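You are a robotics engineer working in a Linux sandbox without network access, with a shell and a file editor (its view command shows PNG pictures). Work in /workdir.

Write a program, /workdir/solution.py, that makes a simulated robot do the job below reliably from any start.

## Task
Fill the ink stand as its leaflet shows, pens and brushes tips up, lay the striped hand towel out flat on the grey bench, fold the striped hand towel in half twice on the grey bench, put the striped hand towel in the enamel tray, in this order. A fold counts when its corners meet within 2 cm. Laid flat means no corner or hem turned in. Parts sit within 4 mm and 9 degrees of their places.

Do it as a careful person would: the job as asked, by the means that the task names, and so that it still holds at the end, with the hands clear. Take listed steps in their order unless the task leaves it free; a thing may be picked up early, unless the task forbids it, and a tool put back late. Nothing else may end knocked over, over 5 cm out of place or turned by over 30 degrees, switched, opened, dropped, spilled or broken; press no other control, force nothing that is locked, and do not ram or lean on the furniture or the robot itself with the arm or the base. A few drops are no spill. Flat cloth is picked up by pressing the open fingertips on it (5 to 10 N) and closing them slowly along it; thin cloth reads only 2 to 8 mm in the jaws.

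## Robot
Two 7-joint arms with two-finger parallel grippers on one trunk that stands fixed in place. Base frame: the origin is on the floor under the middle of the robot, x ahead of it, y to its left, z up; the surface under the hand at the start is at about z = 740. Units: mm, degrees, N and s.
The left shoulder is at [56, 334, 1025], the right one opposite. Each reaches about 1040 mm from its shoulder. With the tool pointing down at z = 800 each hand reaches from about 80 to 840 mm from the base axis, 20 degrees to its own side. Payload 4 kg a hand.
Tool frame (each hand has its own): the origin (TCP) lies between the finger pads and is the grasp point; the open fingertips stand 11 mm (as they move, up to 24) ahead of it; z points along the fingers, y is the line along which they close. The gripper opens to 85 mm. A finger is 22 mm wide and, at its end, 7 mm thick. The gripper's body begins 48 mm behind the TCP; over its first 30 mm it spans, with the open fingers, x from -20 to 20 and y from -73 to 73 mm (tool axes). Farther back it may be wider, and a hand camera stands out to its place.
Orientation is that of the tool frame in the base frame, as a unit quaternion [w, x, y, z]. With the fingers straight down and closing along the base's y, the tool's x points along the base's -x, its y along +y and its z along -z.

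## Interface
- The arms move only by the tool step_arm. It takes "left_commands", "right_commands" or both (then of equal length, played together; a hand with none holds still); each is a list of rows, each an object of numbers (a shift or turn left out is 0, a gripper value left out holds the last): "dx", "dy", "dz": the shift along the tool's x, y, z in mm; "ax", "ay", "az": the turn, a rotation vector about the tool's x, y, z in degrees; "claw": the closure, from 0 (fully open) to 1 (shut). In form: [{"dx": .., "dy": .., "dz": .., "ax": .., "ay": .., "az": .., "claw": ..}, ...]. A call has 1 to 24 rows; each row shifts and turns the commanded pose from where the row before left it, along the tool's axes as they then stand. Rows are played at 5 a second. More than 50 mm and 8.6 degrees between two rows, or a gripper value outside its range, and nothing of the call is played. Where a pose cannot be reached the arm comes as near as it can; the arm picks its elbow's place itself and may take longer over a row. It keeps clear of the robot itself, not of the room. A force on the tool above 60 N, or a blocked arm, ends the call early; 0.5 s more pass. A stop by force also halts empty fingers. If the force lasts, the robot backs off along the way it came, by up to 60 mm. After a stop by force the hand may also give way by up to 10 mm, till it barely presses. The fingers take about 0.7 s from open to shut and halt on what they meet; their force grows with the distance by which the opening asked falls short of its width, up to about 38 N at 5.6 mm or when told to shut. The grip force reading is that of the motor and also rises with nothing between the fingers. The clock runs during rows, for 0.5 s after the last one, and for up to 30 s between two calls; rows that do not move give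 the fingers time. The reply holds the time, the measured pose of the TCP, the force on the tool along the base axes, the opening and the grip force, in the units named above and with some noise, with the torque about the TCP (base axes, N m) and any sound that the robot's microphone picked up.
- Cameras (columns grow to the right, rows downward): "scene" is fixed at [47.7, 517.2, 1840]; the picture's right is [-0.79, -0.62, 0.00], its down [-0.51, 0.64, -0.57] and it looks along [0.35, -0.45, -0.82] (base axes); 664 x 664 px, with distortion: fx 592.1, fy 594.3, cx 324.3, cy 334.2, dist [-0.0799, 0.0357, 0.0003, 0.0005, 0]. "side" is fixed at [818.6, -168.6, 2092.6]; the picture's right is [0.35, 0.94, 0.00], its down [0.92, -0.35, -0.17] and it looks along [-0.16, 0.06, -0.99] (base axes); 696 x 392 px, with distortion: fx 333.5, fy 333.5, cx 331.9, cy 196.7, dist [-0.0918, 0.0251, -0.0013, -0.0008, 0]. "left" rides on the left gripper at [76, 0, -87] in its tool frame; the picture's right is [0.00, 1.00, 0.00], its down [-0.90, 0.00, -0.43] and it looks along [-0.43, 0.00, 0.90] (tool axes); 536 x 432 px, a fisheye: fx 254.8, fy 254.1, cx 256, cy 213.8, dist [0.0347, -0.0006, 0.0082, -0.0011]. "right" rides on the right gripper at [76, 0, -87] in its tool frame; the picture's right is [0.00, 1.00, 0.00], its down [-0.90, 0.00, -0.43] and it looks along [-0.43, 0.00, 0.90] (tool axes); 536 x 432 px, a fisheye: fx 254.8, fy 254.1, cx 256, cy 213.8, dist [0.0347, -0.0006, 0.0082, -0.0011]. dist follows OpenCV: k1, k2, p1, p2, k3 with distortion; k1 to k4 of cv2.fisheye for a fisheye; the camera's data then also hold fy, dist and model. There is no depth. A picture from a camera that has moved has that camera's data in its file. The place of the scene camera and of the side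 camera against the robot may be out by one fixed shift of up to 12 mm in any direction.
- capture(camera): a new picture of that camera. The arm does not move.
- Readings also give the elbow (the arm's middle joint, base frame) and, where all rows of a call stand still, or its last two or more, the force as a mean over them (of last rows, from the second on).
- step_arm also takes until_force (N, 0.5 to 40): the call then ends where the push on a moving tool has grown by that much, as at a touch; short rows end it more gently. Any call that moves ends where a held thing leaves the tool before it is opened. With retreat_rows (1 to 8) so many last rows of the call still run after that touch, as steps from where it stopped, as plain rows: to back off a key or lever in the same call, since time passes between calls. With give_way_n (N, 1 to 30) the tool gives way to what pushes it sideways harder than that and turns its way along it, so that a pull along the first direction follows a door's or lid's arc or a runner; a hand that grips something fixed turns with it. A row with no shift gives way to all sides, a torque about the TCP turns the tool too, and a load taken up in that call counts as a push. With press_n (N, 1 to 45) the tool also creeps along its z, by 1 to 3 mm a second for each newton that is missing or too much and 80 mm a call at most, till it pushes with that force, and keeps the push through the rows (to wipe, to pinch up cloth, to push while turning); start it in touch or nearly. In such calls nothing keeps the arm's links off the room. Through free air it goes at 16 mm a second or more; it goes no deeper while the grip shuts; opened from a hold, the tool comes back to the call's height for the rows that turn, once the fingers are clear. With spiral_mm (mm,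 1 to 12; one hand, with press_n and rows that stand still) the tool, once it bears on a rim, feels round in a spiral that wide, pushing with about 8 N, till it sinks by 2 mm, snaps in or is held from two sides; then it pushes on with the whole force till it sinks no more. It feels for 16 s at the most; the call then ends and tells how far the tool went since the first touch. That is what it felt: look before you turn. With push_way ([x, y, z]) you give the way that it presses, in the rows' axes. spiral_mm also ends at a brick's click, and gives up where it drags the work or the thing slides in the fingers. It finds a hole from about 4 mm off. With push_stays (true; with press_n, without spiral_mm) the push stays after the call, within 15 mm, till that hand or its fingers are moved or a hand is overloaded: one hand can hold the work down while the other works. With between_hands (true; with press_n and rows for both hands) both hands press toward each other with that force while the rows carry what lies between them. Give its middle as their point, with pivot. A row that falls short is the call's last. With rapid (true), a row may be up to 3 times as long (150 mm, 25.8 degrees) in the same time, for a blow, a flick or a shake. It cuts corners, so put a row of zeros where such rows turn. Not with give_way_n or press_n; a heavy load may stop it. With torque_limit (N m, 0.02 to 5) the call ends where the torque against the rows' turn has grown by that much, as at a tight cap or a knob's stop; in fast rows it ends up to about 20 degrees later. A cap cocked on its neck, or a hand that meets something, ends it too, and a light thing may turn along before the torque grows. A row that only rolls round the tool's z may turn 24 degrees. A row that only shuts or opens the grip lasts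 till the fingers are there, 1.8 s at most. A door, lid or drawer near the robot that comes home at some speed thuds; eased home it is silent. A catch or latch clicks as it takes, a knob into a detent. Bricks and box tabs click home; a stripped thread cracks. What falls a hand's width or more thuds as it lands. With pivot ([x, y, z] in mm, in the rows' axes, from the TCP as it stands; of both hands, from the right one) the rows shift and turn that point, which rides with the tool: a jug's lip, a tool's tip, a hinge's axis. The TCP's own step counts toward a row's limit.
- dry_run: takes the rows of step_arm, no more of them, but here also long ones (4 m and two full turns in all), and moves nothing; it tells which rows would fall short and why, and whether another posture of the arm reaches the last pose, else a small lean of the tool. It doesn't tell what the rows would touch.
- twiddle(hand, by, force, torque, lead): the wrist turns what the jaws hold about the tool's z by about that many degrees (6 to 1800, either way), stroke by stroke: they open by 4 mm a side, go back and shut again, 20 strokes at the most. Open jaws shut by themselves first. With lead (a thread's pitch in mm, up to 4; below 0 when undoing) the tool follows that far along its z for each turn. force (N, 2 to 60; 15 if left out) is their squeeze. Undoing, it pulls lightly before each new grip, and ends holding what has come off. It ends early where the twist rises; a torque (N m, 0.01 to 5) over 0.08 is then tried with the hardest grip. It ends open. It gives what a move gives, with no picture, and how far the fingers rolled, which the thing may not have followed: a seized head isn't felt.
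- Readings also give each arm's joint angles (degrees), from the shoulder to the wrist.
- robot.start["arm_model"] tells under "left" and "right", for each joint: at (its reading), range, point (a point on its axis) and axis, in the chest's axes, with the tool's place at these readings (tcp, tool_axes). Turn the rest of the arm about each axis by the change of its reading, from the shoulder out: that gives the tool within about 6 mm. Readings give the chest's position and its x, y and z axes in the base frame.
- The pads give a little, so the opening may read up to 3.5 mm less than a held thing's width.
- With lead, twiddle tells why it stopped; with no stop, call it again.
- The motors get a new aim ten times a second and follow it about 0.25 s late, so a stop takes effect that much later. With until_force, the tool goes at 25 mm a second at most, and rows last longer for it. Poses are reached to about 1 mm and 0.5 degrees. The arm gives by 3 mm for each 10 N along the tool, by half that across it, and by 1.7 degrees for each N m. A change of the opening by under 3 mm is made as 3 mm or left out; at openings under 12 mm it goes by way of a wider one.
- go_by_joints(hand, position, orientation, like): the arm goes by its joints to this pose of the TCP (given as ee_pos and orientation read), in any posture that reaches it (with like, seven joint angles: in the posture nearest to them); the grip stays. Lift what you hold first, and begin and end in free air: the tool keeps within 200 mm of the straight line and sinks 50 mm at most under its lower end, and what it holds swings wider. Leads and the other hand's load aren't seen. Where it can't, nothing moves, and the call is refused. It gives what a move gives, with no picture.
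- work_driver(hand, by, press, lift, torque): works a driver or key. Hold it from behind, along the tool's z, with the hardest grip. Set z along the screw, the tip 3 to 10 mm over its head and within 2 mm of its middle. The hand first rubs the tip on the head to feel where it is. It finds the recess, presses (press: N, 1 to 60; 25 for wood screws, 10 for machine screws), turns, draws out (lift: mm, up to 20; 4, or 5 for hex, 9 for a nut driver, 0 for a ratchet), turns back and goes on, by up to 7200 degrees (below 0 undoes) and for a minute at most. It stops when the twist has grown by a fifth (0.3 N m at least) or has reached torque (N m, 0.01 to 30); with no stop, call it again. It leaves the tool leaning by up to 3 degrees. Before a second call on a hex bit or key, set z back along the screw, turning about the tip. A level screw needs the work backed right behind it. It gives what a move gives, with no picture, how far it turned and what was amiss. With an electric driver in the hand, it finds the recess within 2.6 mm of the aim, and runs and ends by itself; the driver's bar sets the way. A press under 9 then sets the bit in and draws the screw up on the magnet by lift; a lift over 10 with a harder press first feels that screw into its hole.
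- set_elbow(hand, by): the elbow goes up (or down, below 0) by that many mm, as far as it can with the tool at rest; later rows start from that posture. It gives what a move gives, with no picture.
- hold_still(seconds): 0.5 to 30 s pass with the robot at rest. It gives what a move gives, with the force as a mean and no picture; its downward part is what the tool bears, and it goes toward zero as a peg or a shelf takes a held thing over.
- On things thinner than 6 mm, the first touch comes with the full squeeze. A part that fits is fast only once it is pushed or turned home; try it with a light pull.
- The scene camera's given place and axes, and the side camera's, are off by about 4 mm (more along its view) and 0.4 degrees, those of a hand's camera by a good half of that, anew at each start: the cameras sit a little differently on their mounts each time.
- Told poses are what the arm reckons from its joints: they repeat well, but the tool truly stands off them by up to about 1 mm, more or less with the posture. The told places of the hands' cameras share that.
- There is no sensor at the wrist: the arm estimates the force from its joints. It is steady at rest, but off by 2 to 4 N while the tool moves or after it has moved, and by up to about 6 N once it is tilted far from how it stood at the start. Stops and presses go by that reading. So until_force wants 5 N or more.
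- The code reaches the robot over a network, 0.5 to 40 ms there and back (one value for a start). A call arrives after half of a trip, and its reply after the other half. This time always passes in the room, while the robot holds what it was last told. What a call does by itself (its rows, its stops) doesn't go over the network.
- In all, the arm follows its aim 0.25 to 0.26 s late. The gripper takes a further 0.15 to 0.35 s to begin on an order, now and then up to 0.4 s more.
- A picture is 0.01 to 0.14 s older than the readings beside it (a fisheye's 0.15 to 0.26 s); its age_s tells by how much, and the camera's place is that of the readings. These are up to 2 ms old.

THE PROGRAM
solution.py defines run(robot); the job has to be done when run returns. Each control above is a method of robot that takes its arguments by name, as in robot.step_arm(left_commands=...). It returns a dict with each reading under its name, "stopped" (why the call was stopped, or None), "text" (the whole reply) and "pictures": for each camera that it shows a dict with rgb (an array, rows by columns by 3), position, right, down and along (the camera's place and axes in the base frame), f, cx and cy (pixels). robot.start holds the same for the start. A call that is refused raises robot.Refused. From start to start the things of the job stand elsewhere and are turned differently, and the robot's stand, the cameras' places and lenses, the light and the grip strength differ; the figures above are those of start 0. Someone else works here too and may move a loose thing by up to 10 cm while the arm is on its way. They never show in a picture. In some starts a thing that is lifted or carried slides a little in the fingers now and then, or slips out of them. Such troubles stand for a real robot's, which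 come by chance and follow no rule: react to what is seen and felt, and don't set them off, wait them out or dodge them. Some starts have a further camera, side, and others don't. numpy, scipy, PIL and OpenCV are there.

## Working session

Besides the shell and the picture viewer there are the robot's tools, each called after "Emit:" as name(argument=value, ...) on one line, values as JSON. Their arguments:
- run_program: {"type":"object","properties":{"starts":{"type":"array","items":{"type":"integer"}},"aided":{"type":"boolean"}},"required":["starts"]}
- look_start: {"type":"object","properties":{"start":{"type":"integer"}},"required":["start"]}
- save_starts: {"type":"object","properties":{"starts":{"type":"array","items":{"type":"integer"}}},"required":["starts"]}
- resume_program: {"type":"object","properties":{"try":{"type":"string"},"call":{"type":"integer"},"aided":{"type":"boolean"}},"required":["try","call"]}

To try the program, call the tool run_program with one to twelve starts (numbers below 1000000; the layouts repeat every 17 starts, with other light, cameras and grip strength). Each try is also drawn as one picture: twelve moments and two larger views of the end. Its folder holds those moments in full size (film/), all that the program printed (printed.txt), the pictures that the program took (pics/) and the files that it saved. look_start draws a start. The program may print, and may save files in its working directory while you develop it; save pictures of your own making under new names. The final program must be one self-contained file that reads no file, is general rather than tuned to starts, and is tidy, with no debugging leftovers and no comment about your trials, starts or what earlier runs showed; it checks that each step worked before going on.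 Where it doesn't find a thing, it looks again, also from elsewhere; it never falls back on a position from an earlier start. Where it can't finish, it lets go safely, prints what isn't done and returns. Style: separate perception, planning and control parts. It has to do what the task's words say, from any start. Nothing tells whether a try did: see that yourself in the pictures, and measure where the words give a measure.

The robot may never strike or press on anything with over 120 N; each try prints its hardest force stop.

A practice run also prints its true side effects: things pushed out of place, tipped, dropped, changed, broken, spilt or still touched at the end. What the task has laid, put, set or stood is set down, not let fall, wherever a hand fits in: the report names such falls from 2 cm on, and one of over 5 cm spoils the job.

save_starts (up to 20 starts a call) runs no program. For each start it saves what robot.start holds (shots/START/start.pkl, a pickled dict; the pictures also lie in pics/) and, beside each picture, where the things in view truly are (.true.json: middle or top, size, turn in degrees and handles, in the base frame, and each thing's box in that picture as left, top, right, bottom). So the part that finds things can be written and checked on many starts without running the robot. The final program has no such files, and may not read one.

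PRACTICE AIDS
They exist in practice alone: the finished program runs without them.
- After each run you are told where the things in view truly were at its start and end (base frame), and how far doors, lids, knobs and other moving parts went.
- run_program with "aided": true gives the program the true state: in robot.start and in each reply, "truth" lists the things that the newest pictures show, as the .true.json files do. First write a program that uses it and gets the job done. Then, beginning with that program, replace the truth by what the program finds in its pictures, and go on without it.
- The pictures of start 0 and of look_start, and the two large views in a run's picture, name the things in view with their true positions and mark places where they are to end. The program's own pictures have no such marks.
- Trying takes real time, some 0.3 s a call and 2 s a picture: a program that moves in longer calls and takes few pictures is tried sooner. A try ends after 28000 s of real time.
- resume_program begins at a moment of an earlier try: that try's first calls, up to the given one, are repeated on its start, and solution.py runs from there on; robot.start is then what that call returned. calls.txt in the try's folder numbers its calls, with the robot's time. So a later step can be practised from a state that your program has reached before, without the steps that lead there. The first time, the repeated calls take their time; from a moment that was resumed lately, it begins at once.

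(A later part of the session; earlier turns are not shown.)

```bash
cd /workdir && cat src/a_head.py src/b1_view.py
```

```text
"""Fill the ink stand, then flatten the towel, fold it twice and put it in the tray.

The file has four parts: geometry, perception (pictures to poses), planning (poses to
hand poses) and control (the arms, and the steps of the job with their checks).
Units are mm, degrees and N, in the robot's base frame.
"""
from dataclasses import dataclass, field

import cv2
import numpy as np
from scipy import ndimage
from scipy.optimize import least_squares, minimize
from scipy.spatial.transform import Rotation

# --------------------------------------------------------------------------------------
# Geometry
# --------------------------------------------------------------------------------------

BENCH_Z = 740.0
HANDS = ("left", "right")
SIDE = {"left": 1.0, "right": -1.0}
CAMERA_MOUNT = np.array([76.0, 0.0, -87.0])
FINGER_REACH = 24.0
UP = np.array([0.0, 0.0, 1.0])


def unit(vector):
    vector = np.asarray(vector, float)
    return vector / (np.linalg.norm(vector) + 1e-12)


def heading(vector):
    return float(np.degrees(np.arctan2(vector[1], vector[0])))


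def angle_between(a, b):
    return float(np.degrees(np.arccos(np.clip(unit(a) @ unit(b), -1.0, 1.0))))


def way(angle):
    """The level unit vector with this heading."""
    return np.array([np.cos(np.radians(angle)), np.sin(np.radians(angle))])


def wrap(angle, period=360.0, middle=0.0):
    return (angle - middle + period / 2) % period - period / 2 + middle


def turn(vector):
    """The matrix of a rotation vector given in degrees."""
    return Rotation.from_rotvec(vector, degrees=True).as_matrix()


def turn_z(angle):
    return turn([0.0, 0.0, angle])


def at(xy, z):
    return np.array([xy[0], xy[1], z], float)


def distance(a, b):
    """Level distance between two points."""
    return float(np.hypot(a[0] - b[0], a[1] - b[1]))


def tool_axes(facing, lean=(0.0, 0.0)):
    """Tool axes with the camera at heading `facing` and the wrist leaning towards `lean`."""
    return turn([-lean[1], lean[0], 0.0]) @ turn_z(facing) @ np.diag([1.0, -1.0, -1.0])


def facing_and_lean(hand, axes):
    """The inverse of tool_axes, with the facing inside the range of that hand's wrist."""
    back = -axes[:, 2]
    lean = unit(back[:2]) * np.degrees(np.arccos(np.clip(back[2], -1.0, 1.0)))
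    facing = heading(turn([lean[1], -lean[0], 0.0]) @ axes[:, 0])
    return np.array([wrap(facing, middle=-45.0 * SIDE[hand]), *lean])


@dataclass
class Pose:
    """A frame: of a tool, or of a thing."""
    point: np.ndarray
    axes: np.ndarray

    def place(self, local):
        return np.asarray(local, float) @ self.axes.T + self.point

    def local(self, points):
        return (np.asarray(points, float) - self.point) @ self.axes

    def shifted(self, shift):
        return Pose(self.point + np.asarray(shift, float), self.axes)

    def at_height(self, z):
        return Pose(at(self.point, z), self.axes)

    @property
    def yaw(self):
        return heading(self.axes[:, 0])


# --------------------------------------------------------------------------------------
# Perception: pictures
# --------------------------------------------------------------------------------------

def box_points(low, high, steps=2):
    axes = [np.linspace(a, b, steps) for a, b in zip(low, high)]
    return np.stack(np.meshgrid(*axes), -1).reshape(-1, 3)


def gripper_parts(opening):
    """Convex pieces that cover the gripper, in its tool frame."""
    half, tip = opening / 2, FINGER_REACH + 2.0 - 13.0 * (opening / 85.0) ** 3
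    parts = [box_points((-30, -32, -80), (30, 32, -60), 5), box_points((-20, -20, -60), (20, 20, -48), 5)]
    for sign in (1, -1):
        pad = box_points((-13, half - 2, tip - 42), (13, half + 11, tip), 3)
        knuckle = box_points((-15, half, tip - 56), (15, half + 30, tip - 36), 3)
        root = box_points((-20, 8, -72), (20, 48 + half * 0.6, -56), 3)
        parts += [piece * [1, sign, 1] for piece in (pad, np.vstack([knuckle, root]))]
    return parts


def disc(radius):
    size = 2 * int(round(radius)) + 1
    return cv2.getStructuringElement(cv2.MORPH_ELLIPSE, (size, size))


def grown(mask, radius):
    return cv2.dilate(mask.astype(np.uint8), disc(radius)) > 0


def shrunk(mask, radius):
    return cv2.erode(mask.astype(np.uint8), disc(radius)) > 0


def closed(mask, radius):
    return shrunk(grown(mask, radius), radius)


def opened(mask, radius):
    return grown(shrunk(mask, radius), radius)


def blobs(mask, least=1):
    """The connected pieces of a mask with at least so many pixels, largest first."""
    count, labels, stats, _ = cv2.connectedComponentsWithStats(mask.astype(np.uint8))
    areas = stats[:, cv2.CC_STAT_AREA]
    return [labels == i for i in sorted(range(1, count), key=lambda i: -areas[i]) if areas[i] >= least]


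def hull_of(mask):
    filled = np.zeros(mask.shape, np.uint8)
    if mask.any():
        cv2.fillConvexPoly(filled, cv2.convexHull(cv2.findNonZero(mask.astype(np.uint8))), 1)
    return filled > 0


class View:
    """A hand camera's picture, with its colours taken relative to the bench.

    `tones` holds for each pixel the log brightness, log red/green and log blue/green, all
    zero on the bench, so they do not depend on the light or on the camera's colour cast.
    """

    def __init__(self, picture, tool, opening, mount_error=None, bench_tone=None):
        self.tool = tool
        self.focal = np.array([picture["f"], picture["fy"]], float)
        self.centre = np.array([picture["cx"], picture["cy"]], float)
        self.dist = np.array(picture["dist"], float)
        axes = np.array([picture["right"], picture["down"], picture["along"]], float).T
        self.told = Pose(np.array(picture["position"], float), axes)
        self.camera = self.corrected(np.zeros(6) if mount_error is None else mount_error)
        self.rgb = np.asarray(picture["rgb"])
        self.valid = self._unobstructed(opening)
        self.tones, self.bench_tone = self._relative_tones(bench_tone)

    def corrected(self, mount_error):
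        """The camera's frame, given the shift and turn of its mount (camera axes)."""
        return Pose(self.told.place(mount_error[:3]), self.told.axes @ turn(mount_error[3:]))

    def project(self, points, camera=None):
        local = (camera or self.camera).local(points)
        radius = np.hypot(local[..., 0], local[..., 1]) + 1e-9
        angle = np.arctan2(radius, local[..., 2])
        bent = angle * np.polyval([*self.dist[::-1], 1.0], angle * angle)
        return local[..., :2] * (bent / radius)[..., None] * self.focal + self.centre

    def rays(self, pixels):
        plane = (np.asarray(pixels, float) - self.centre) / self.focal
        bent = np.linalg.norm(plane, axis=-1) + 1e-9
        angle = bent.copy()
        for _ in range(4):
            angle = bent / np.polyval([*self.dist[::-1], 1.0], angle * angle)
        local = np.concatenate([plane * (np.sin(angle) / bent)[..., None], np.cos(angle)[..., None]], -1)
        return local @ self.camera.axes.T

    def on_level(self, pixels, z):
        """Where the rays of these pixels meet the level z."""
        rays = self.rays(pixels)
        return self.camera.point + rays * ((z - self.camera.point[2]) / np.minimum(rays[..., 2], -1e-3))[..., None]

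    @staticmethod
    def sample(image, pixels):
        pixels = np.asarray(pixels, np.float32)
        grid = pixels if pixels.ndim == 3 else pixels.reshape(1, -1, 2)
        values = cv2.remap(image, grid[..., 0], grid[..., 1], cv2.INTER_LINEAR)
        return values.reshape(pixels.shape[:-1] + image.shape[2:])

    def sees(self, pixels):
        return self.sample(self.valid.astype(np.uint8) * 255, pixels) > 250

    def _unobstructed(self, opening):
        rows, columns = np.indices(self.rgb.shape[:2])
        inside = np.hypot((columns - self.centre[0]) / self.focal[0], (rows - self.centre[1]) / self.focal[1]) < 1.1
        mask = inside.astype(np.uint8)
        for part in gripper_parts(opening):
            cv2.fillConvexPoly(mask, cv2.convexHull(np.int32(self.project(self.tool.place(part)))), 0)
        return shrunk(mask, 3)

    def _relative_tones(self, bench_tone):
        logs = np.log(cv2.GaussianBlur(self.rgb.astype(np.float32), (0, 0), 0.7) + 6.0)
        tones = np.stack([logs.mean(-1), logs[..., 0] - logs[..., 1], logs[..., 2] - logs[..., 1]], -1)
        pixels = np.stack(np.meshgrid(np.arange(0, logs.shape[1], 5), np.arange(0, logs.shape[0], 5)), -1).reshape(-1, 2)
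        ground = self.on_level(pixels, BENCH_Z)
        pixels = pixels[self.valid[pixels[:, 1], pixels[:, 0]] & (ground[:, 0] > 230) & (ground[:, 0] < 900)
                        & (np.abs(ground[:, 1] + 100) < 600)]
        samples = cv2.blur(tones, (5, 5))[pixels[:, 1], pixels[:, 0]]
        if bench_tone is None:
            seeds = samples[::max(1, len(samples) // 200)]
            votes = (np.abs(samples[None] - seeds[:, None]) < [0.15, 0.03, 0.03]).all(-1).sum(1)
            bench_tone = seeds[votes.argmax()]
        bench = (np.abs(samples - bench_tone) < [0.45, 0.05, 0.05]).all(-1)
        if bench.sum() < 150:
            return (tones - bench_tone).astype(np.float32), bench_tone

        def terms(u, v):
            u, v = (u - self.centre[0]) / self.focal[0], (v - self.centre[1]) / self.focal[1]
            return np.stack([np.ones_like(u), u, v, u * u, u * v, v * v], -1)

        design, bright = terms(pixels[:, 0], pixels[:, 1]), samples[:, 0]
        shading = np.array([np.median(bright[bench]), 0, 0, 0, 0, 0])
        for width in (0.25, 0.12, 0.08):
            use = bench & (np.abs(bright - design @ shading) < width)
            shading = np.linalg.solve(design[use].T @ design[use] + np.diag([1e-6] + [2.0] * 5), design[use].T @ bright[use])
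        bench_tone = np.median(samples[use], 0)
        rows, columns = np.indices(logs.shape[:2])
        tones[..., 0] -= terms(columns, rows) @ shading
        tones[..., 1:] -= bench_tone[1:]
        return tones.astype(np.float32), bench_tone


class Plan:
    """Views redrawn as seen from above at one level; each cell comes from the nearest camera."""

    def __init__(self, views, low, high, z, cell):
        self.low, self.cell, self.z = np.array(low, float), cell, z
        rows, columns = np.indices(np.ceil((np.array(high) - self.low) / cell).astype(int))
        self.xy = np.stack([rows, columns], -1) * cell + self.low
        points = np.concatenate([self.xy, np.full(rows.shape + (1,), z)], -1)
        self.tones = np.zeros(rows.shape + (3,), np.float32)
        self.slant = np.full(rows.shape, np.inf)
        for view in views:
            pixels = view.project(points)
            slant = np.linalg.norm(self.xy - view.camera.point[:2], axis=-1) / (view.camera.point[2] - z)
            better = view.sees(pixels) & (slant < self.slant)
            self.tones[better] = view.sample(view.tones, pixels)[better]
            self.slant[better] = slant[better]
        self.seen = np.isfinite(self.slant)

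    @classmethod
    def around(cls, views, middle, reach, z, cell):
        middle = np.asarray(middle, float)[:2]
        return cls(views, middle - reach, middle + reach, z, cell)

    def cells(self, xy):
        """Points as (column, row), the order that OpenCV uses."""
        return ((np.asarray(xy, float)[..., :2] - self.low) / self.cell)[..., ::-1]

    def points(self, cells):
        return np.asarray(cells, float)[..., ::-1] * self.cell + self.low

    def values(self, image, xy):
        return View.sample(image.astype(np.float32), self.cells(xy))

    def area(self, mask):
        return float(mask.sum()) * self.cell ** 2

    def inside(self, outline):
        mask = np.zeros(self.seen.shape, np.uint8)
        cv2.fillPoly(mask, [np.int32(np.round(self.cells(outline)))], 1)
        return mask > 0

    def near(self, point, radius):
        return np.linalg.norm(self.xy - np.asarray(point, float)[:2], axis=-1) < radius

    def rectangle(self, mask):
        """Middle, heading of the long side, length and width of the least rectangle around a mask."""
        middle, (first, second), angle = cv2.minAreaRect(self.xy[mask].astype(np.float32))
        if first < second:
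            first, second, angle = second, first, angle + 90.0
        return np.array(middle), wrap(angle, 180.0), first + self.cell, second + self.cell
```

```bash
cd /workdir && cat src/b2_things.py src/b3_scene.py
```

```text
# --------------------------------------------------------------------------------------
# Perception: the things on the bench
# --------------------------------------------------------------------------------------

STAND_SIZE = np.array([92.0, 224.0])
STAND_TOP = BENCH_Z + 26.0
SEAT_Z = BENCH_Z + 6.0
BOARD_TOP = BENCH_Z + 9.0
TRAY_SIZE = np.array([240.0, 190.0])
TRAY_TOP = BENCH_Z + 25.0
TRAY_FLOOR = BENCH_Z + 4.0
PEN_SHAFT = 104.5

# Each colour as a test on brightness, red/green and blue/green, relative to the bench.
COLOURS = {
    "bench": lambda light, red, blue: (abs(light) < 0.25) & (abs(red) < 0.045) & (abs(blue) < 0.05),
    "black": lambda light, red, blue: (light < -0.42) & (abs(red - 0.03) < 0.13) & (abs(blue) < 0.13),
    "red": lambda light, red, blue: (red > 0.52) & (blue > -0.3) & (blue < 0.25),
    "blue": lambda light, red, blue: (blue > 0.33) & (red < 0.1) & (blue + red > 0.17),
    "green": lambda light, red, blue: (red < -0.22) & (blue < -0.25),
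    "orange": lambda light, red, blue: (red > 0.4) & (blue < -0.5),
    "purple": lambda light, red, blue: (red > 0.2) & (blue > 0.28),
    "yellow": lambda light, red, blue: (red > 0.0) & (red < 0.32) & (blue < -0.7),
    "white": lambda light, red, blue: (light > 0.14) & (abs(red - 0.05) < 0.075) & (abs(blue + 0.01) < 0.075),
    "brown": lambda light, red, blue: (light < -0.1) & (red > 0.15) & (red < 0.52) & (blue > -0.4) & (blue < 0.0),
    "wood": lambda light, red, blue: (light > -0.1) & (red > 0.11) & (red < 0.3) & (blue > -0.5) & (blue < -0.18),
    "stripe": lambda light, red, blue: (blue - red > 0.16) & (blue > 0.04) & (red < -0.04) & (blue + red < 0.17),
    "cream": lambda light, red, blue: (light > -0.55) & (red > 0.045) & (red < 0.19) & (blue < -0.045) & (blue > -0.21),
}


def coloured(picture, colour):
    """The mask of a colour in a View or a Plan."""
    return COLOURS[colour](*np.moveaxis(picture.tones, -1, 0)) & (picture.valid if isinstance(picture, View) else picture.seen)


def ring_points(radius, z, count=16):
    return np.array([at(way(angle) * radius, z) for angle in np.arange(count) * 360.0 / count])


@dataclass(frozen=True, eq=False)
class Shape:
    """A kind of part. Its frame has the origin in the middle of its foot and z along its axis."""
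    width: float
    height: float
    pieces: tuple


def barrel(radius, low, high):
    return np.vstack([ring_points(radius, low), ring_points(radius, high)])


BOTTLE = Shape(32.0, 55.0, (box_points((-16, -16, 0), (16, 16, 39)), barrel(11.0, 39.0, 55.0)))
POT = Shape(38.0, 52.0, (barrel(19.0, 0.0, 52.0),))
PEN = Shape(12.0, 150.0, (barrel(6.0, 0.0, PEN_SHAFT),))


@dataclass(frozen=True, eq=False)
class Part:
    """`shade` weighs the tones so that the part stands out; `seat` is in the stand's frame (x to its back)."""
    name: str
    shape: Shape
    colour: str
    shade: tuple
    seat: tuple


# What the leaflet shows, in the order of its steps.
PARTS = (
    Part("black ink bottle", BOTTLE, "black", (-1.0, 0.0, 0.0), (-18.0, 84.0)),
    Part("red ink bottle", BOTTLE, "red", (-0.6, 0.7, 0.0), (-18.0, 30.0)),
    Part("blue ink bottle", BOTTLE, "blue", (-0.7, -0.2, 0.8), (-18.0, -24.0)),
    Part("rinsing pot", POT, "white", (1.2, 0.0, 0.8), (-18.0, -80.0)),
    Part("green dip pen", PEN, "green", (-0.2, -0.9, -0.3), (30.0, 84.0)),
    Part("orange dip pen", PEN, "orange", (0.0, 0.8, -0.5), (30.0, 30.0)),
    Part("purple ink brush", PEN, "purple", (0.0, 0.3, 0.8), (30.0, -24.0)),
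    Part("yellow ink brush", PEN, "yellow", (0.0, 0.0, -0.8), (30.0, -80.0)),
)


def level_frame(xy, z, yaw):
    return Pose(at(xy, z), turn_z(yaw))


def footprint(frame, size):
    return frame.place(np.array([[1, 1, 0], [-1, 1, 0], [-1, -1, 0], [1, -1, 0]]) * at(np.asarray(size) / 2, 0))[:, :2]


def tilt_of(pose):
    return float(np.degrees(np.arccos(np.clip(pose.axes[2, 2], -1.0, 1.0))))


def lying_frame(foot, z, top_heading):
    """The frame of a part on its side, its y level."""
    axis = at(way(top_heading), 0.0)
    return Pose(at(foot, z), np.array([-UP, np.cross(UP, axis), axis]).T)


def find_leaflet(plan):
    """Frame at the middle of the leaflet's foot (x to its back), and the mask that it hides."""
    pieces = blobs(closed(coloured(plan, "white"), 8 / plan.cell), 4000 / plan.cell ** 2)
    far = [piece for piece in pieces if plan.xy[piece][:, 0].min() > 560]
    if not far:
        return None, np.zeros(plan.seen.shape, bool)
    mask = hull_of(far[0])
    points = plan.xy[mask]
    hull = cv2.convexHull(points.astype(np.float32))[:, 0]
    edges = np.roll(hull, -1, 0) - hull
    near_side = ((hull + edges / 2)[:, 0] < points[:, 0].mean() + 30.0) & (np.abs(edges[:, 0]) < np.abs(edges[:, 1]))
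    yaw = wrap(heading(edges[np.argmax(np.linalg.norm(edges, axis=1) * near_side)]) + 90.0, 180.0)
    depth, along = points @ way(yaw), points @ way(yaw + 90.0)
    foot = along[depth < depth.min() + 25.0]
    return level_frame(way(yaw) * depth.min() + way(yaw + 90.0) * (foot.min() + foot.max()) / 2, BENCH_Z, yaw), grown(mask, 10 / plan.cell)


def find_stand(plan, hidden=None):
    """The stand's top, roughly, from its brown outline."""
    brown = coloured(plan, "brown") if hidden is None else coloured(plan, "brown") & ~hidden
    for piece in blobs(closed(opened(brown, 3 / plan.cell), 8 / plan.cell), 5000 / plan.cell ** 2):
        middle, angle, length, width = plan.rectangle(piece)
        if 195 < length < 265 and 60 < width < 135 and abs(wrap(angle - 90.0, 180.0)) < 50:
            return level_frame(middle, STAND_TOP, wrap(angle - 90.0, 180.0))
    return None


def stand_edges():
    """Points on the edges of the stand's top, their normals away from the hollow, and which are its outline."""
    points, normals, outline = [], [], []

    def rectangle(middle, size, counts, is_outline):
        for axis in (0, 1):
            for sign in (1.0, -1.0):
                for share in np.linspace(-0.4, 0.4, counts[axis]):
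                    normal, along = np.eye(2)[axis] * sign, np.eye(2)[1 - axis]
                    points.append(middle + (normal / 2 + along * share) * size)
                    normals.append(normal)
                    outline.append(is_outline)

    rectangle(np.zeros(2), STAND_SIZE, (20, 10), True)
    for part in PARTS:
        if part.shape is BOTTLE:
            rectangle(np.array(part.seat), np.array([33.0, 33.0]), (5, 5), False)
            continue
        radius, count = (19.3, 20) if part.shape is POT else (6.5, 12)
        for normal in ring_points(1.0, 0.0, count)[:, :2]:
            points.append(part.seat + normal * radius)
            normals.append(normal)
            outline.append(False)
    return np.c_[points, np.zeros(len(points))], np.c_[normals, np.zeros(len(points))], np.array(outline)


def rising_edges(view, camera, image, points, normals, reach):
    """For each point the pixel where `image` rises most steeply along its normal, and by how much per mm."""
    offsets = np.arange(-reach, reach + 0.01, 0.25)
    pixels = view.project(points[:, None] + offsets[None, :, None] * normals[:, None], camera)
    slopes = 4.0 * ndimage.gaussian_filter1d(view.sample(image, pixels), 3.0, axis=1, order=1, mode="nearest")
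    best, index = slopes.argmax(1), np.arange(len(points))
    clear = (best > 0) & (best < len(offsets) - 1) & view.sees(pixels).all(1)
    return pixels[index, best], slopes[index, best] * clear


def fit_stand(views, stand, calibrate=False):
    """Fit the stand's edges in the views; returns its frame, the mount error and the share of edges that agree."""
    points, normals, outline = stand_edges()
    greys = [view.rgb.astype(np.float32).mean(-1) for view in views]
    browns = [coloured(view, "brown").astype(np.float32) for view in views]
    benches = [(np.abs(view.tones[..., 1]) < 0.06).astype(np.float32) * (view.tones[..., 0] < 0.12) for view in views]
    values = np.r_[stand.point[:2], stand.yaw, np.zeros(6 if calibrate else 0)]

    def placed(values):
        frame = level_frame(values, STAND_TOP, values[2])
        cameras = [view.corrected(values[3:]) if calibrate else view.camera for view in views]
        return frame.place(points), normals @ frame.axes.T, cameras

    def misses(values):
        world, _, cameras = placed(values)
        parts = [((view.project(world[use], camera) - found) * across).sum(1)
                 for view, camera, (use, found, across) in zip(views, cameras, matches)]
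        return np.concatenate(parts + ([values[3:] / [4, 4, 6, 0.5, 0.5, 0.5]] if calibrate else []))

    for reach in (9.0, 5.0, 3.0, 2.0):
        world, outward, cameras = placed(values)
        matches = []
        for view, camera, grey, brown, bench in zip(views, cameras, greys, browns, benches):
            found, rise = rising_edges(view, camera, grey, world, outward, reach)
            step = (view.project(world + outward, camera) - view.project(world - outward, camera)) / 2
            beyond, before = found + 4.0 * step, found - 4.0 * step
            clean = np.where(outline, view.sample(brown, before) * view.sample(bench, beyond), view.sample(brown, beyond)) > 0.5
            faces_away = ((camera.point - world) * outward).sum(1) < np.where(outline, 0.0, 7.0)
            use = clean & faces_away & (rise > 1.5)
            matches.append((use, found[use], step[use] / (step[use] ** 2).sum(1)[:, None]))
        if sum(use.sum() for use, _, _ in matches) < 30:
            return stand, np.zeros(6), 0.0
        values = least_squares(misses, values, loss="cauchy", f_scale=reach / 6).x
    agreeing = (np.abs(misses(values)) < 0.8).sum() / (len(points) * len(views))
    return level_frame(values, STAND_TOP, values[2]), values[3:], float(agreeing)


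def find_board(plan):
    for piece in blobs(closed(opened(coloured(plan, "wood"), 5 / plan.cell), 25 / plan.cell), 25000 / plan.cell ** 2):
        middle, angle, length, width = plan.rectangle(piece)
        return level_frame(middle, BOARD_TOP, angle), np.array([length, width])
    return None, None


def find_tray(plan, hidden=None):
    """The tray's rim, from its broad white floor."""
    white = coloured(plan, "white") if hidden is None else coloured(plan, "white") & ~hidden
    white = closed(white, 10 / plan.cell) & ~grown(coloured(plan, "stripe"), 6 / plan.cell)
    for piece in blobs(opened(white, 28 / plan.cell), 22000 / plan.cell ** 2):
        middle, angle, length, width = plan.rectangle(piece)
        if 205 < length < 275 and 160 < width < 225:
            return level_frame(middle, TRAY_TOP, angle)
    return None


def find_towel(plan, hidden):
    """The mask of the towel: the cream and blue patch that has the most stripes."""
    stripes = coloured(plan, "stripe") & ~hidden
    cloth = (coloured(plan, "cream") | stripes | coloured(plan, "white")) & ~hidden
    pieces = blobs(opened(closed(cloth, 4 / plan.cell), 4 / plan.cell), 3000 / plan.cell ** 2)
    best = max(pieces, key=lambda piece: (piece & stripes).sum(), default=None)
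    if best is None or plan.area(best & stripes) < 200:
        return None
    return ndimage.binary_fill_holes(best)


def whiteness(tones):
    return tones[..., 0] - np.maximum(0.0, tones[..., 1] - 0.1) - np.maximum(0.0, -tones[..., 2] - 0.07)


def rim_contrast(plan):
    """For each cell, how much a pot's rim around it is whiter than what lies inside and outside it."""
    white = whiteness(plan.tones)
    cells = np.stack(np.indices(white.shape)[::-1], -1).astype(np.float32)
    sectors = []
    for angle in range(0, 360, 30):
        inner, rim, outer = (View.sample(white, cells + way(angle) * radius / plan.cell) for radius in (12.0, 17.3, 23.0))
        sectors.append(np.minimum(rim - inner, 0.3) + np.minimum(rim - outer, 0.3) - 0.5 * np.maximum(0.0, 0.1 - rim))
    return np.sort(sectors, 0)[1:7].mean(0) * plan.seen


def part_spots(part, views, low, high, hidden):
    """Places where a part may be, the likeliest first; `hidden(plan)` masks what is known to be something else."""
    plan = Plan(views, low, high, BENCH_Z + {BOTTLE: 35.0, POT: 54.0, PEN: 20.0}[part.shape], 2.0)
    free = plan.seen & ~hidden(plan)
    if part.shape is POT:
        score = rim_contrast(plan) * free
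        peaks = (score > 0.12) & (score == ndimage.maximum_filter(score, 15))
        return [plan.xy[peaks][index] for index in np.argsort(-score[peaks])]
    spots = []
    mask = closed(opened(coloured(plan, part.colour) & free, 1), 2)
    for piece in blobs(mask, 250 / plan.cell ** 2):
        middle, _, length, width = plan.rectangle(piece)
        if part.shape is PEN and 50 < length < 190 and width < 28:
            spots.append((abs(length - PEN_SHAFT), middle))
        elif part.shape is BOTTLE and length < 85 and width > 20:
            spots.append((abs(np.log(plan.area(piece) / 1300.0)), middle))
    return [middle for _, middle in sorted(spots, key=lambda spot: spot[0])]


def outline_of(shape, pose, view):
    """Pixels along the outline of a part in a picture, and the outward normals there."""
    hulls = [cv2.convexHull(view.project(pose.place(piece)).astype(np.float32))[:, 0] for piece in shape.pieces]
    edges = [np.roll(hull, -1, 0) - hull for hull in hulls]
    lengths = [np.linalg.norm(edge, axis=1) + 1e-6 for edge in edges]
    outward = [edge[:, ::-1] * [1.0, -1.0] / length[:, None] for edge, length in zip(edges, lengths)]
    pixels, normals = [], []
    for index, (hull, edge, length) in enumerate(zip(hulls, edges, lengths)):
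        ends = np.cumsum(length)
        along = np.arange(0.5, ends[-1], 1.5)
        which = np.searchsorted(ends, along)
        points = hull[which] + edge[which] * (1.0 - (ends[which] - along) / length[which])[:, None]
        bare = np.ones(len(points), bool)
        for other in set(range(len(hulls))) - {index}:
            bare &= ((points[:, None] - hulls[other]) * outward[other]).sum(-1).max(1) > 0.0
        pixels.append(points[bare])
        normals.append(outward[index][which][bare])
    return np.vstack(pixels), np.vstack(normals)


def outline_contrast(view, shade, pixels, normals):
    """How much more the inside of an outline looks like the part than the outside, from -1 to 1."""
    step = view.sample(shade, pixels - 1.5 * normals) - view.sample(shade, pixels + 1.5 * normals)
    seen = view.sees(pixels)
    return (np.tanh(step / 0.45) * seen).sum(-1) / np.maximum(seen.sum(-1), 0.7 * seen.shape[-1])


def slide_outline(shape, start, view, shade, reach):
    """The best contrast over level shifts of a part, and the frame that gives it."""
    pixels, normals = outline_of(shape, start, view)
    steps = np.arange(-reach, reach + 0.1, 1.5)
    shifts = np.stack(np.meshgrid(steps, steps, [0.0]), -1).reshape(-1, 3)
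    middle = start.place(UP * shape.height / 2)
    moved = view.project(middle + shifts) - view.project(middle)
    contrast = outline_contrast(view, shade, pixels[None, ::2] + moved[:, None], normals[None, ::2])
    return float(contrast.max()), start.shifted(shifts[contrast.argmax()])


def settle_outline(shape, start, views, shades, level):
    """Shift and turn a part till its outlines have the most contrast; with `level` it only turns about the vertical."""
    middle = start.place(UP * shape.height * 0.45)

    def posed(values):
        swing = turn(np.array([0.0, 0.0, values[3]] if level else [values[4], values[5], values[3]]) * 120.0 / shape.height)
        shift = values[:3] * [1.0, 1.0, 2.0 * (len(views) > 1)]
        return Pose(middle + shift + swing @ (start.point - middle), swing @ start.axes)

    def cost(values):
        pose = posed(values)
        contrasts = [outline_contrast(view, shade, *outline_of(shape, pose, view)) for view, shade in zip(views, shades)]
        return 0.001 * values[2] ** 2 - np.mean(contrasts)

    count = 4 if level else 6
    simplex = np.vstack([np.zeros(count), np.diag([1.5, 1.5, 2.0, 1.5, 4.0, 4.0][:count])])
    fit = minimize(cost, simplex[0], method="Nelder-Mead", options={"initial_simplex": simplex, "xatol": 0.1, "fatol": 0.002})
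    return float(-fit.fun), posed(fit.x)


def pen_tip_first(view, pose):
    """Turn a pen's frame end for end if the ferrule and nib show beyond its foot."""
    def contrast(start, sign):
        line = pose.place(np.outer(start + sign * np.arange(4.0, 34.0, 2.0), UP))
        beside = unit(np.cross(pose.axes[:, 2], UP)) * 8.0
        pixels = [view.project(line + beside * side) for side in (0, 1, -1)]
        middle, left, right = (view.sample(view.tones, row) for row in pixels)
        seen = view.sees(np.stack(pixels)).all(0)
        change = np.minimum(np.linalg.norm(middle - left, axis=1), np.linalg.norm(middle - right, axis=1))
        return change[seen].mean() if seen.sum() > 4 else 0.12

    if contrast(0.0, -1.0) > contrast(PEN_SHAFT, 1.0):
        return Pose(pose.place(UP * PEN_SHAFT), pose.axes * [1.0, -1.0, -1.0])
    return pose


def fit_pot(views, spot, feet=(BENCH_Z, SEAT_Z, BOARD_TOP, STAND_TOP)):
    """An upright pot, from its rim."""
    def best_at(top, near, reach, cell):
        plans = [Plan.around([view], near, reach + 25.0, top, cell) for view in views]
        score = np.mean([rim_contrast(plan) for plan in plans], 0) * plans[0].near(near, reach)
        score = cv2.GaussianBlur(score.astype(np.float32), (0, 0), 0.8 / cell)
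        return float(score.max()), plans[0].xy.reshape(-1, 2)[score.argmax()], top

    _, middle, top = max((best_at(foot + POT.height, spot, 25.0, 1.0) for foot in feet), key=lambda found: found[0])
    score, middle, top = best_at(top, middle, 4.0, 0.4)
    return level_frame(middle, top - POT.height, 0.0) if score > 0.15 else None


def fit_part(part, views, spot):
    """The frame of a part near `spot`, standing, lying or leaning; None unless the views agree with it."""
    shape = part.shape
    if shape is POT:
        standing = fit_pot(views, spot)
        if standing is not None:
            return standing
    shades = [view.tones @ np.float32(part.shade) for view in views]
    if shape is PEN:
        plan = Plan.around(views[:1], spot, 90.0, BENCH_Z + 20.0, 1.0)
        pieces = blobs(opened(coloured(plan, part.colour), 2), 400)
        if not pieces:
            return None
        middle, angle, _, _ = plan.rectangle(pieces[0])
        starts = [lying_frame(middle - way(angle) * PEN_SHAFT / 2, BENCH_Z + z, angle) for z in (6.0, 24.0)]
    else:
        starts = [lying_frame(spot - way(angle) * 22.0, BENCH_Z + shape.width / 2 + 2.0, angle) for angle in range(0, 360, 10)]
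        if shape is BOTTLE:
            starts += [level_frame(spot, BENCH_Z + z, angle) for angle in range(0, 90, 6) for z in (0.0, 9.0)]
    rough = sorted((slide_outline(shape, start, views[0], shades[0], 21.0) for start in starts), key=lambda fit: -fit[0])
    contrast, pose = max((settle_outline(shape, start, views, shades, True) for _, start in rough[:3]), key=lambda fit: fit[0])
    if len(views) > 1 and contrast < 0.6:
        more, leaning = settle_outline(shape, pose, views, shades, False)
        if more > contrast + 0.07 and abs(tilt_of(leaning) - tilt_of(pose)) > 7.0:
            contrast, pose = more, leaning
    fit_part.miss = contrast
    if contrast < 0.3:
        return None
    return pen_tip_first(views[0], pose) if shape is PEN else pose


def find_foot(view, part, near):
    """Where an upright pen stands on the stand's top: seen on that level, it is a band that ends at its near side."""
    toward = at(unit((view.camera.point - near)[:2]), 0.0)
    along, beside = np.arange(-35.0, 22.0, 0.25), np.arange(-16.0, 16.1, 0.25)
    pixels = view.project(at(near, STAND_TOP) + along[:, None, None] * toward + beside[:, None] * np.cross(UP, toward))
    tones = view.sample(view.tones, pixels)
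    own, ground = (COLOURS[colour](*np.moveaxis(tones, -1, 0)) for colour in (part.colour, "brown"))
    if own.sum() < 1000 or ground.sum() < 1000:
        return None
    own, ground = (np.median(tones[mask], 0)[1:] for mask in (own, ground))
    band = blobs(opened((tones[..., 1:] - ground) @ (own - ground) > 0.5 * (own - ground) @ (own - ground), 5))[0]
    end = np.flatnonzero(band.sum(1) >= 12)[-1]
    if not 60 < end < len(along) - 4:
        return None
    middle = beside[np.nonzero(band[end - 56:end - 28])[1]].mean()
    return at(near, STAND_TOP) + (along[end] - 4.5) * toward + middle * np.cross(UP, toward)


def find_hole(view, near):
    """The middle of a pen hole in the stand's top."""
    plan = Plan.around([view], near, 19.0, STAND_TOP, 0.25)
    radius = np.hypot(*(np.indices((73, 73)) - 36.0)) * plan.cell
    hollow, rim = (radius > 3.5) & (radius < 6.0), (radius > 7.0) & (radius < 9.0)
    kernel = (rim / rim.sum() - hollow / hollow.sum()).astype(np.float32)
    score = cv2.filter2D(plan.tones[..., 0], -1, kernel) * plan.near(near, 8.0)
    find_hole.score = score.max()
    return at(plan.xy.reshape(-1, 2)[score.argmax()], STAND_TOP) if score.max() > 0.08 else None


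@dataclass
class Scene:
    """What is known of the bench: from a survey, and from closer looks since."""
    plan: Plan
    bench: np.ndarray
    bare: np.ndarray
    front: float
    leaflet: Pose
    behind: np.ndarray
    stand: Pose
    board: Pose
    board_size: np.ndarray
    tray: Pose
    towel: np.ndarray = None
    spots: dict = field(default_factory=dict)
    seated: set = field(default_factory=set)

    def resample(self, mask, plan):
        return self.plan.values(mask, plan.xy) > 0.5

    def furniture(self, plan, tray=True):
        """Mask in another plan of all that cannot be the towel on the bench."""
        mask = ~self.resample(self.bench & ~self.behind, plan)
        if self.board is not None:
            mask |= plan.inside(footprint(self.board, self.board_size + 4.0)) & ~coloured(plan, "stripe") & (plan.tones[..., 2] < -0.15)
        if tray and self.tray is not None:
            mask |= plan.inside(footprint(self.tray, TRAY_SIZE + 14.0))
        return mask

    def floor_under(self, xy):
        for frame, size, z in ((self.stand, STAND_SIZE, STAND_TOP), (self.board, self.board_size, BOARD_TOP), (self.tray, TRAY_SIZE, TRAY_FLOOR)):
            if frame is not None and (np.abs(frame.local(at(xy, 0.0))[:2]) < size / 2).all():
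                return z
        return BENCH_Z

    def seat_of(self, part, turned=0.0):
        return level_frame(self.stand.place(at(part.seat, 0.0)), SEAT_Z, self.stand.yaw + turned)


SURVEY_LOW, SURVEY_HIGH = (150.0, -860.0), (1000.0, 580.0)


def read_scene(views, seated):
    """Make a Scene from views that cover the bench."""
    plan = Plan(views, SURVEY_LOW, SURVEY_HIGH, BENCH_Z + 20.0, 2.0)
    ground = Plan(views, SURVEY_LOW, SURVEY_HIGH, BENCH_Z, 2.0)
    top = blobs(opened(closed(coloured(ground, "bench"), 2), 6), 1)[0]
    bench = hull_of(top)
    middle = np.abs(ground.xy[0, :, 1] - np.median(ground.xy[top][:, 1])) < 300.0
    front = float(np.median(ground.xy[top[:, middle].argmax(0), 0, 0]))
    bench &= ground.xy[..., 0] >= front
    leaflet, behind = find_leaflet(plan)
    board, board_size = find_board(plan)
    shaded = (np.abs(plan.tones[..., 1:]) < 0.06).all(-1) & (plan.tones[..., 0] < 0.15) & (plan.tones[..., 0] > -0.4)
    scene = Scene(plan, bench, closed(shaded & plan.seen, 3) & bench, front, leaflet, behind, find_stand(plan, behind),
                  board, board_size, find_tray(plan, behind | ~grown(bench, 20)), seated=seated)
    scene.towel = find_towel(plan, scene.furniture(plan))
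    for part in PARTS:
        if part not in seated:
            scene.spots[part] = loose_spots(part, views, scene, SURVEY_LOW, SURVEY_HIGH)
    return scene


def loose_spots(part, views, scene, low, high):
    """Places on the bench where a part may be; those on the stand or the towel come last."""
    spots = part_spots(part, views, low, high, lambda plan: ~scene.resample(shrunk(scene.bench, 5) & ~scene.behind, plan))
    inner = shrunk(scene.towel, 8) if scene.towel is not None else np.zeros_like(scene.bench)

    def doubt(spot):
        return (scene.floor_under(spot) == STAND_TOP) + float(scene.plan.values(inner, spot))

    return sorted(spots, key=doubt)


def shows_seated(view, scene, part):
    """Whether the part shows where its seat would put it."""
    seat = scene.seat_of(part)
    if part.shape is POT:
        found = fit_pot([view], seat.point[:2], (SEAT_Z,))
        return found is not None and distance(found.point, seat.point) < 5.0
    points = np.outer(np.arange(60.0, 101.0, 4.0), UP) if part.shape is PEN else ring_points(6.0, BOTTLE.height)
    pixels = view.project(seat.place(points))
    light, red, blue = view.sample(view.tones, pixels).T
    if part.colour == "black":
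        return bool(np.mean((np.abs(red - 0.03) < 0.1) & (light < 0.0)) > 0.7)
    return bool(view.sample(grown(coloured(view, part.colour), 1).astype(np.float32), pixels).mean() > 0.6)
```

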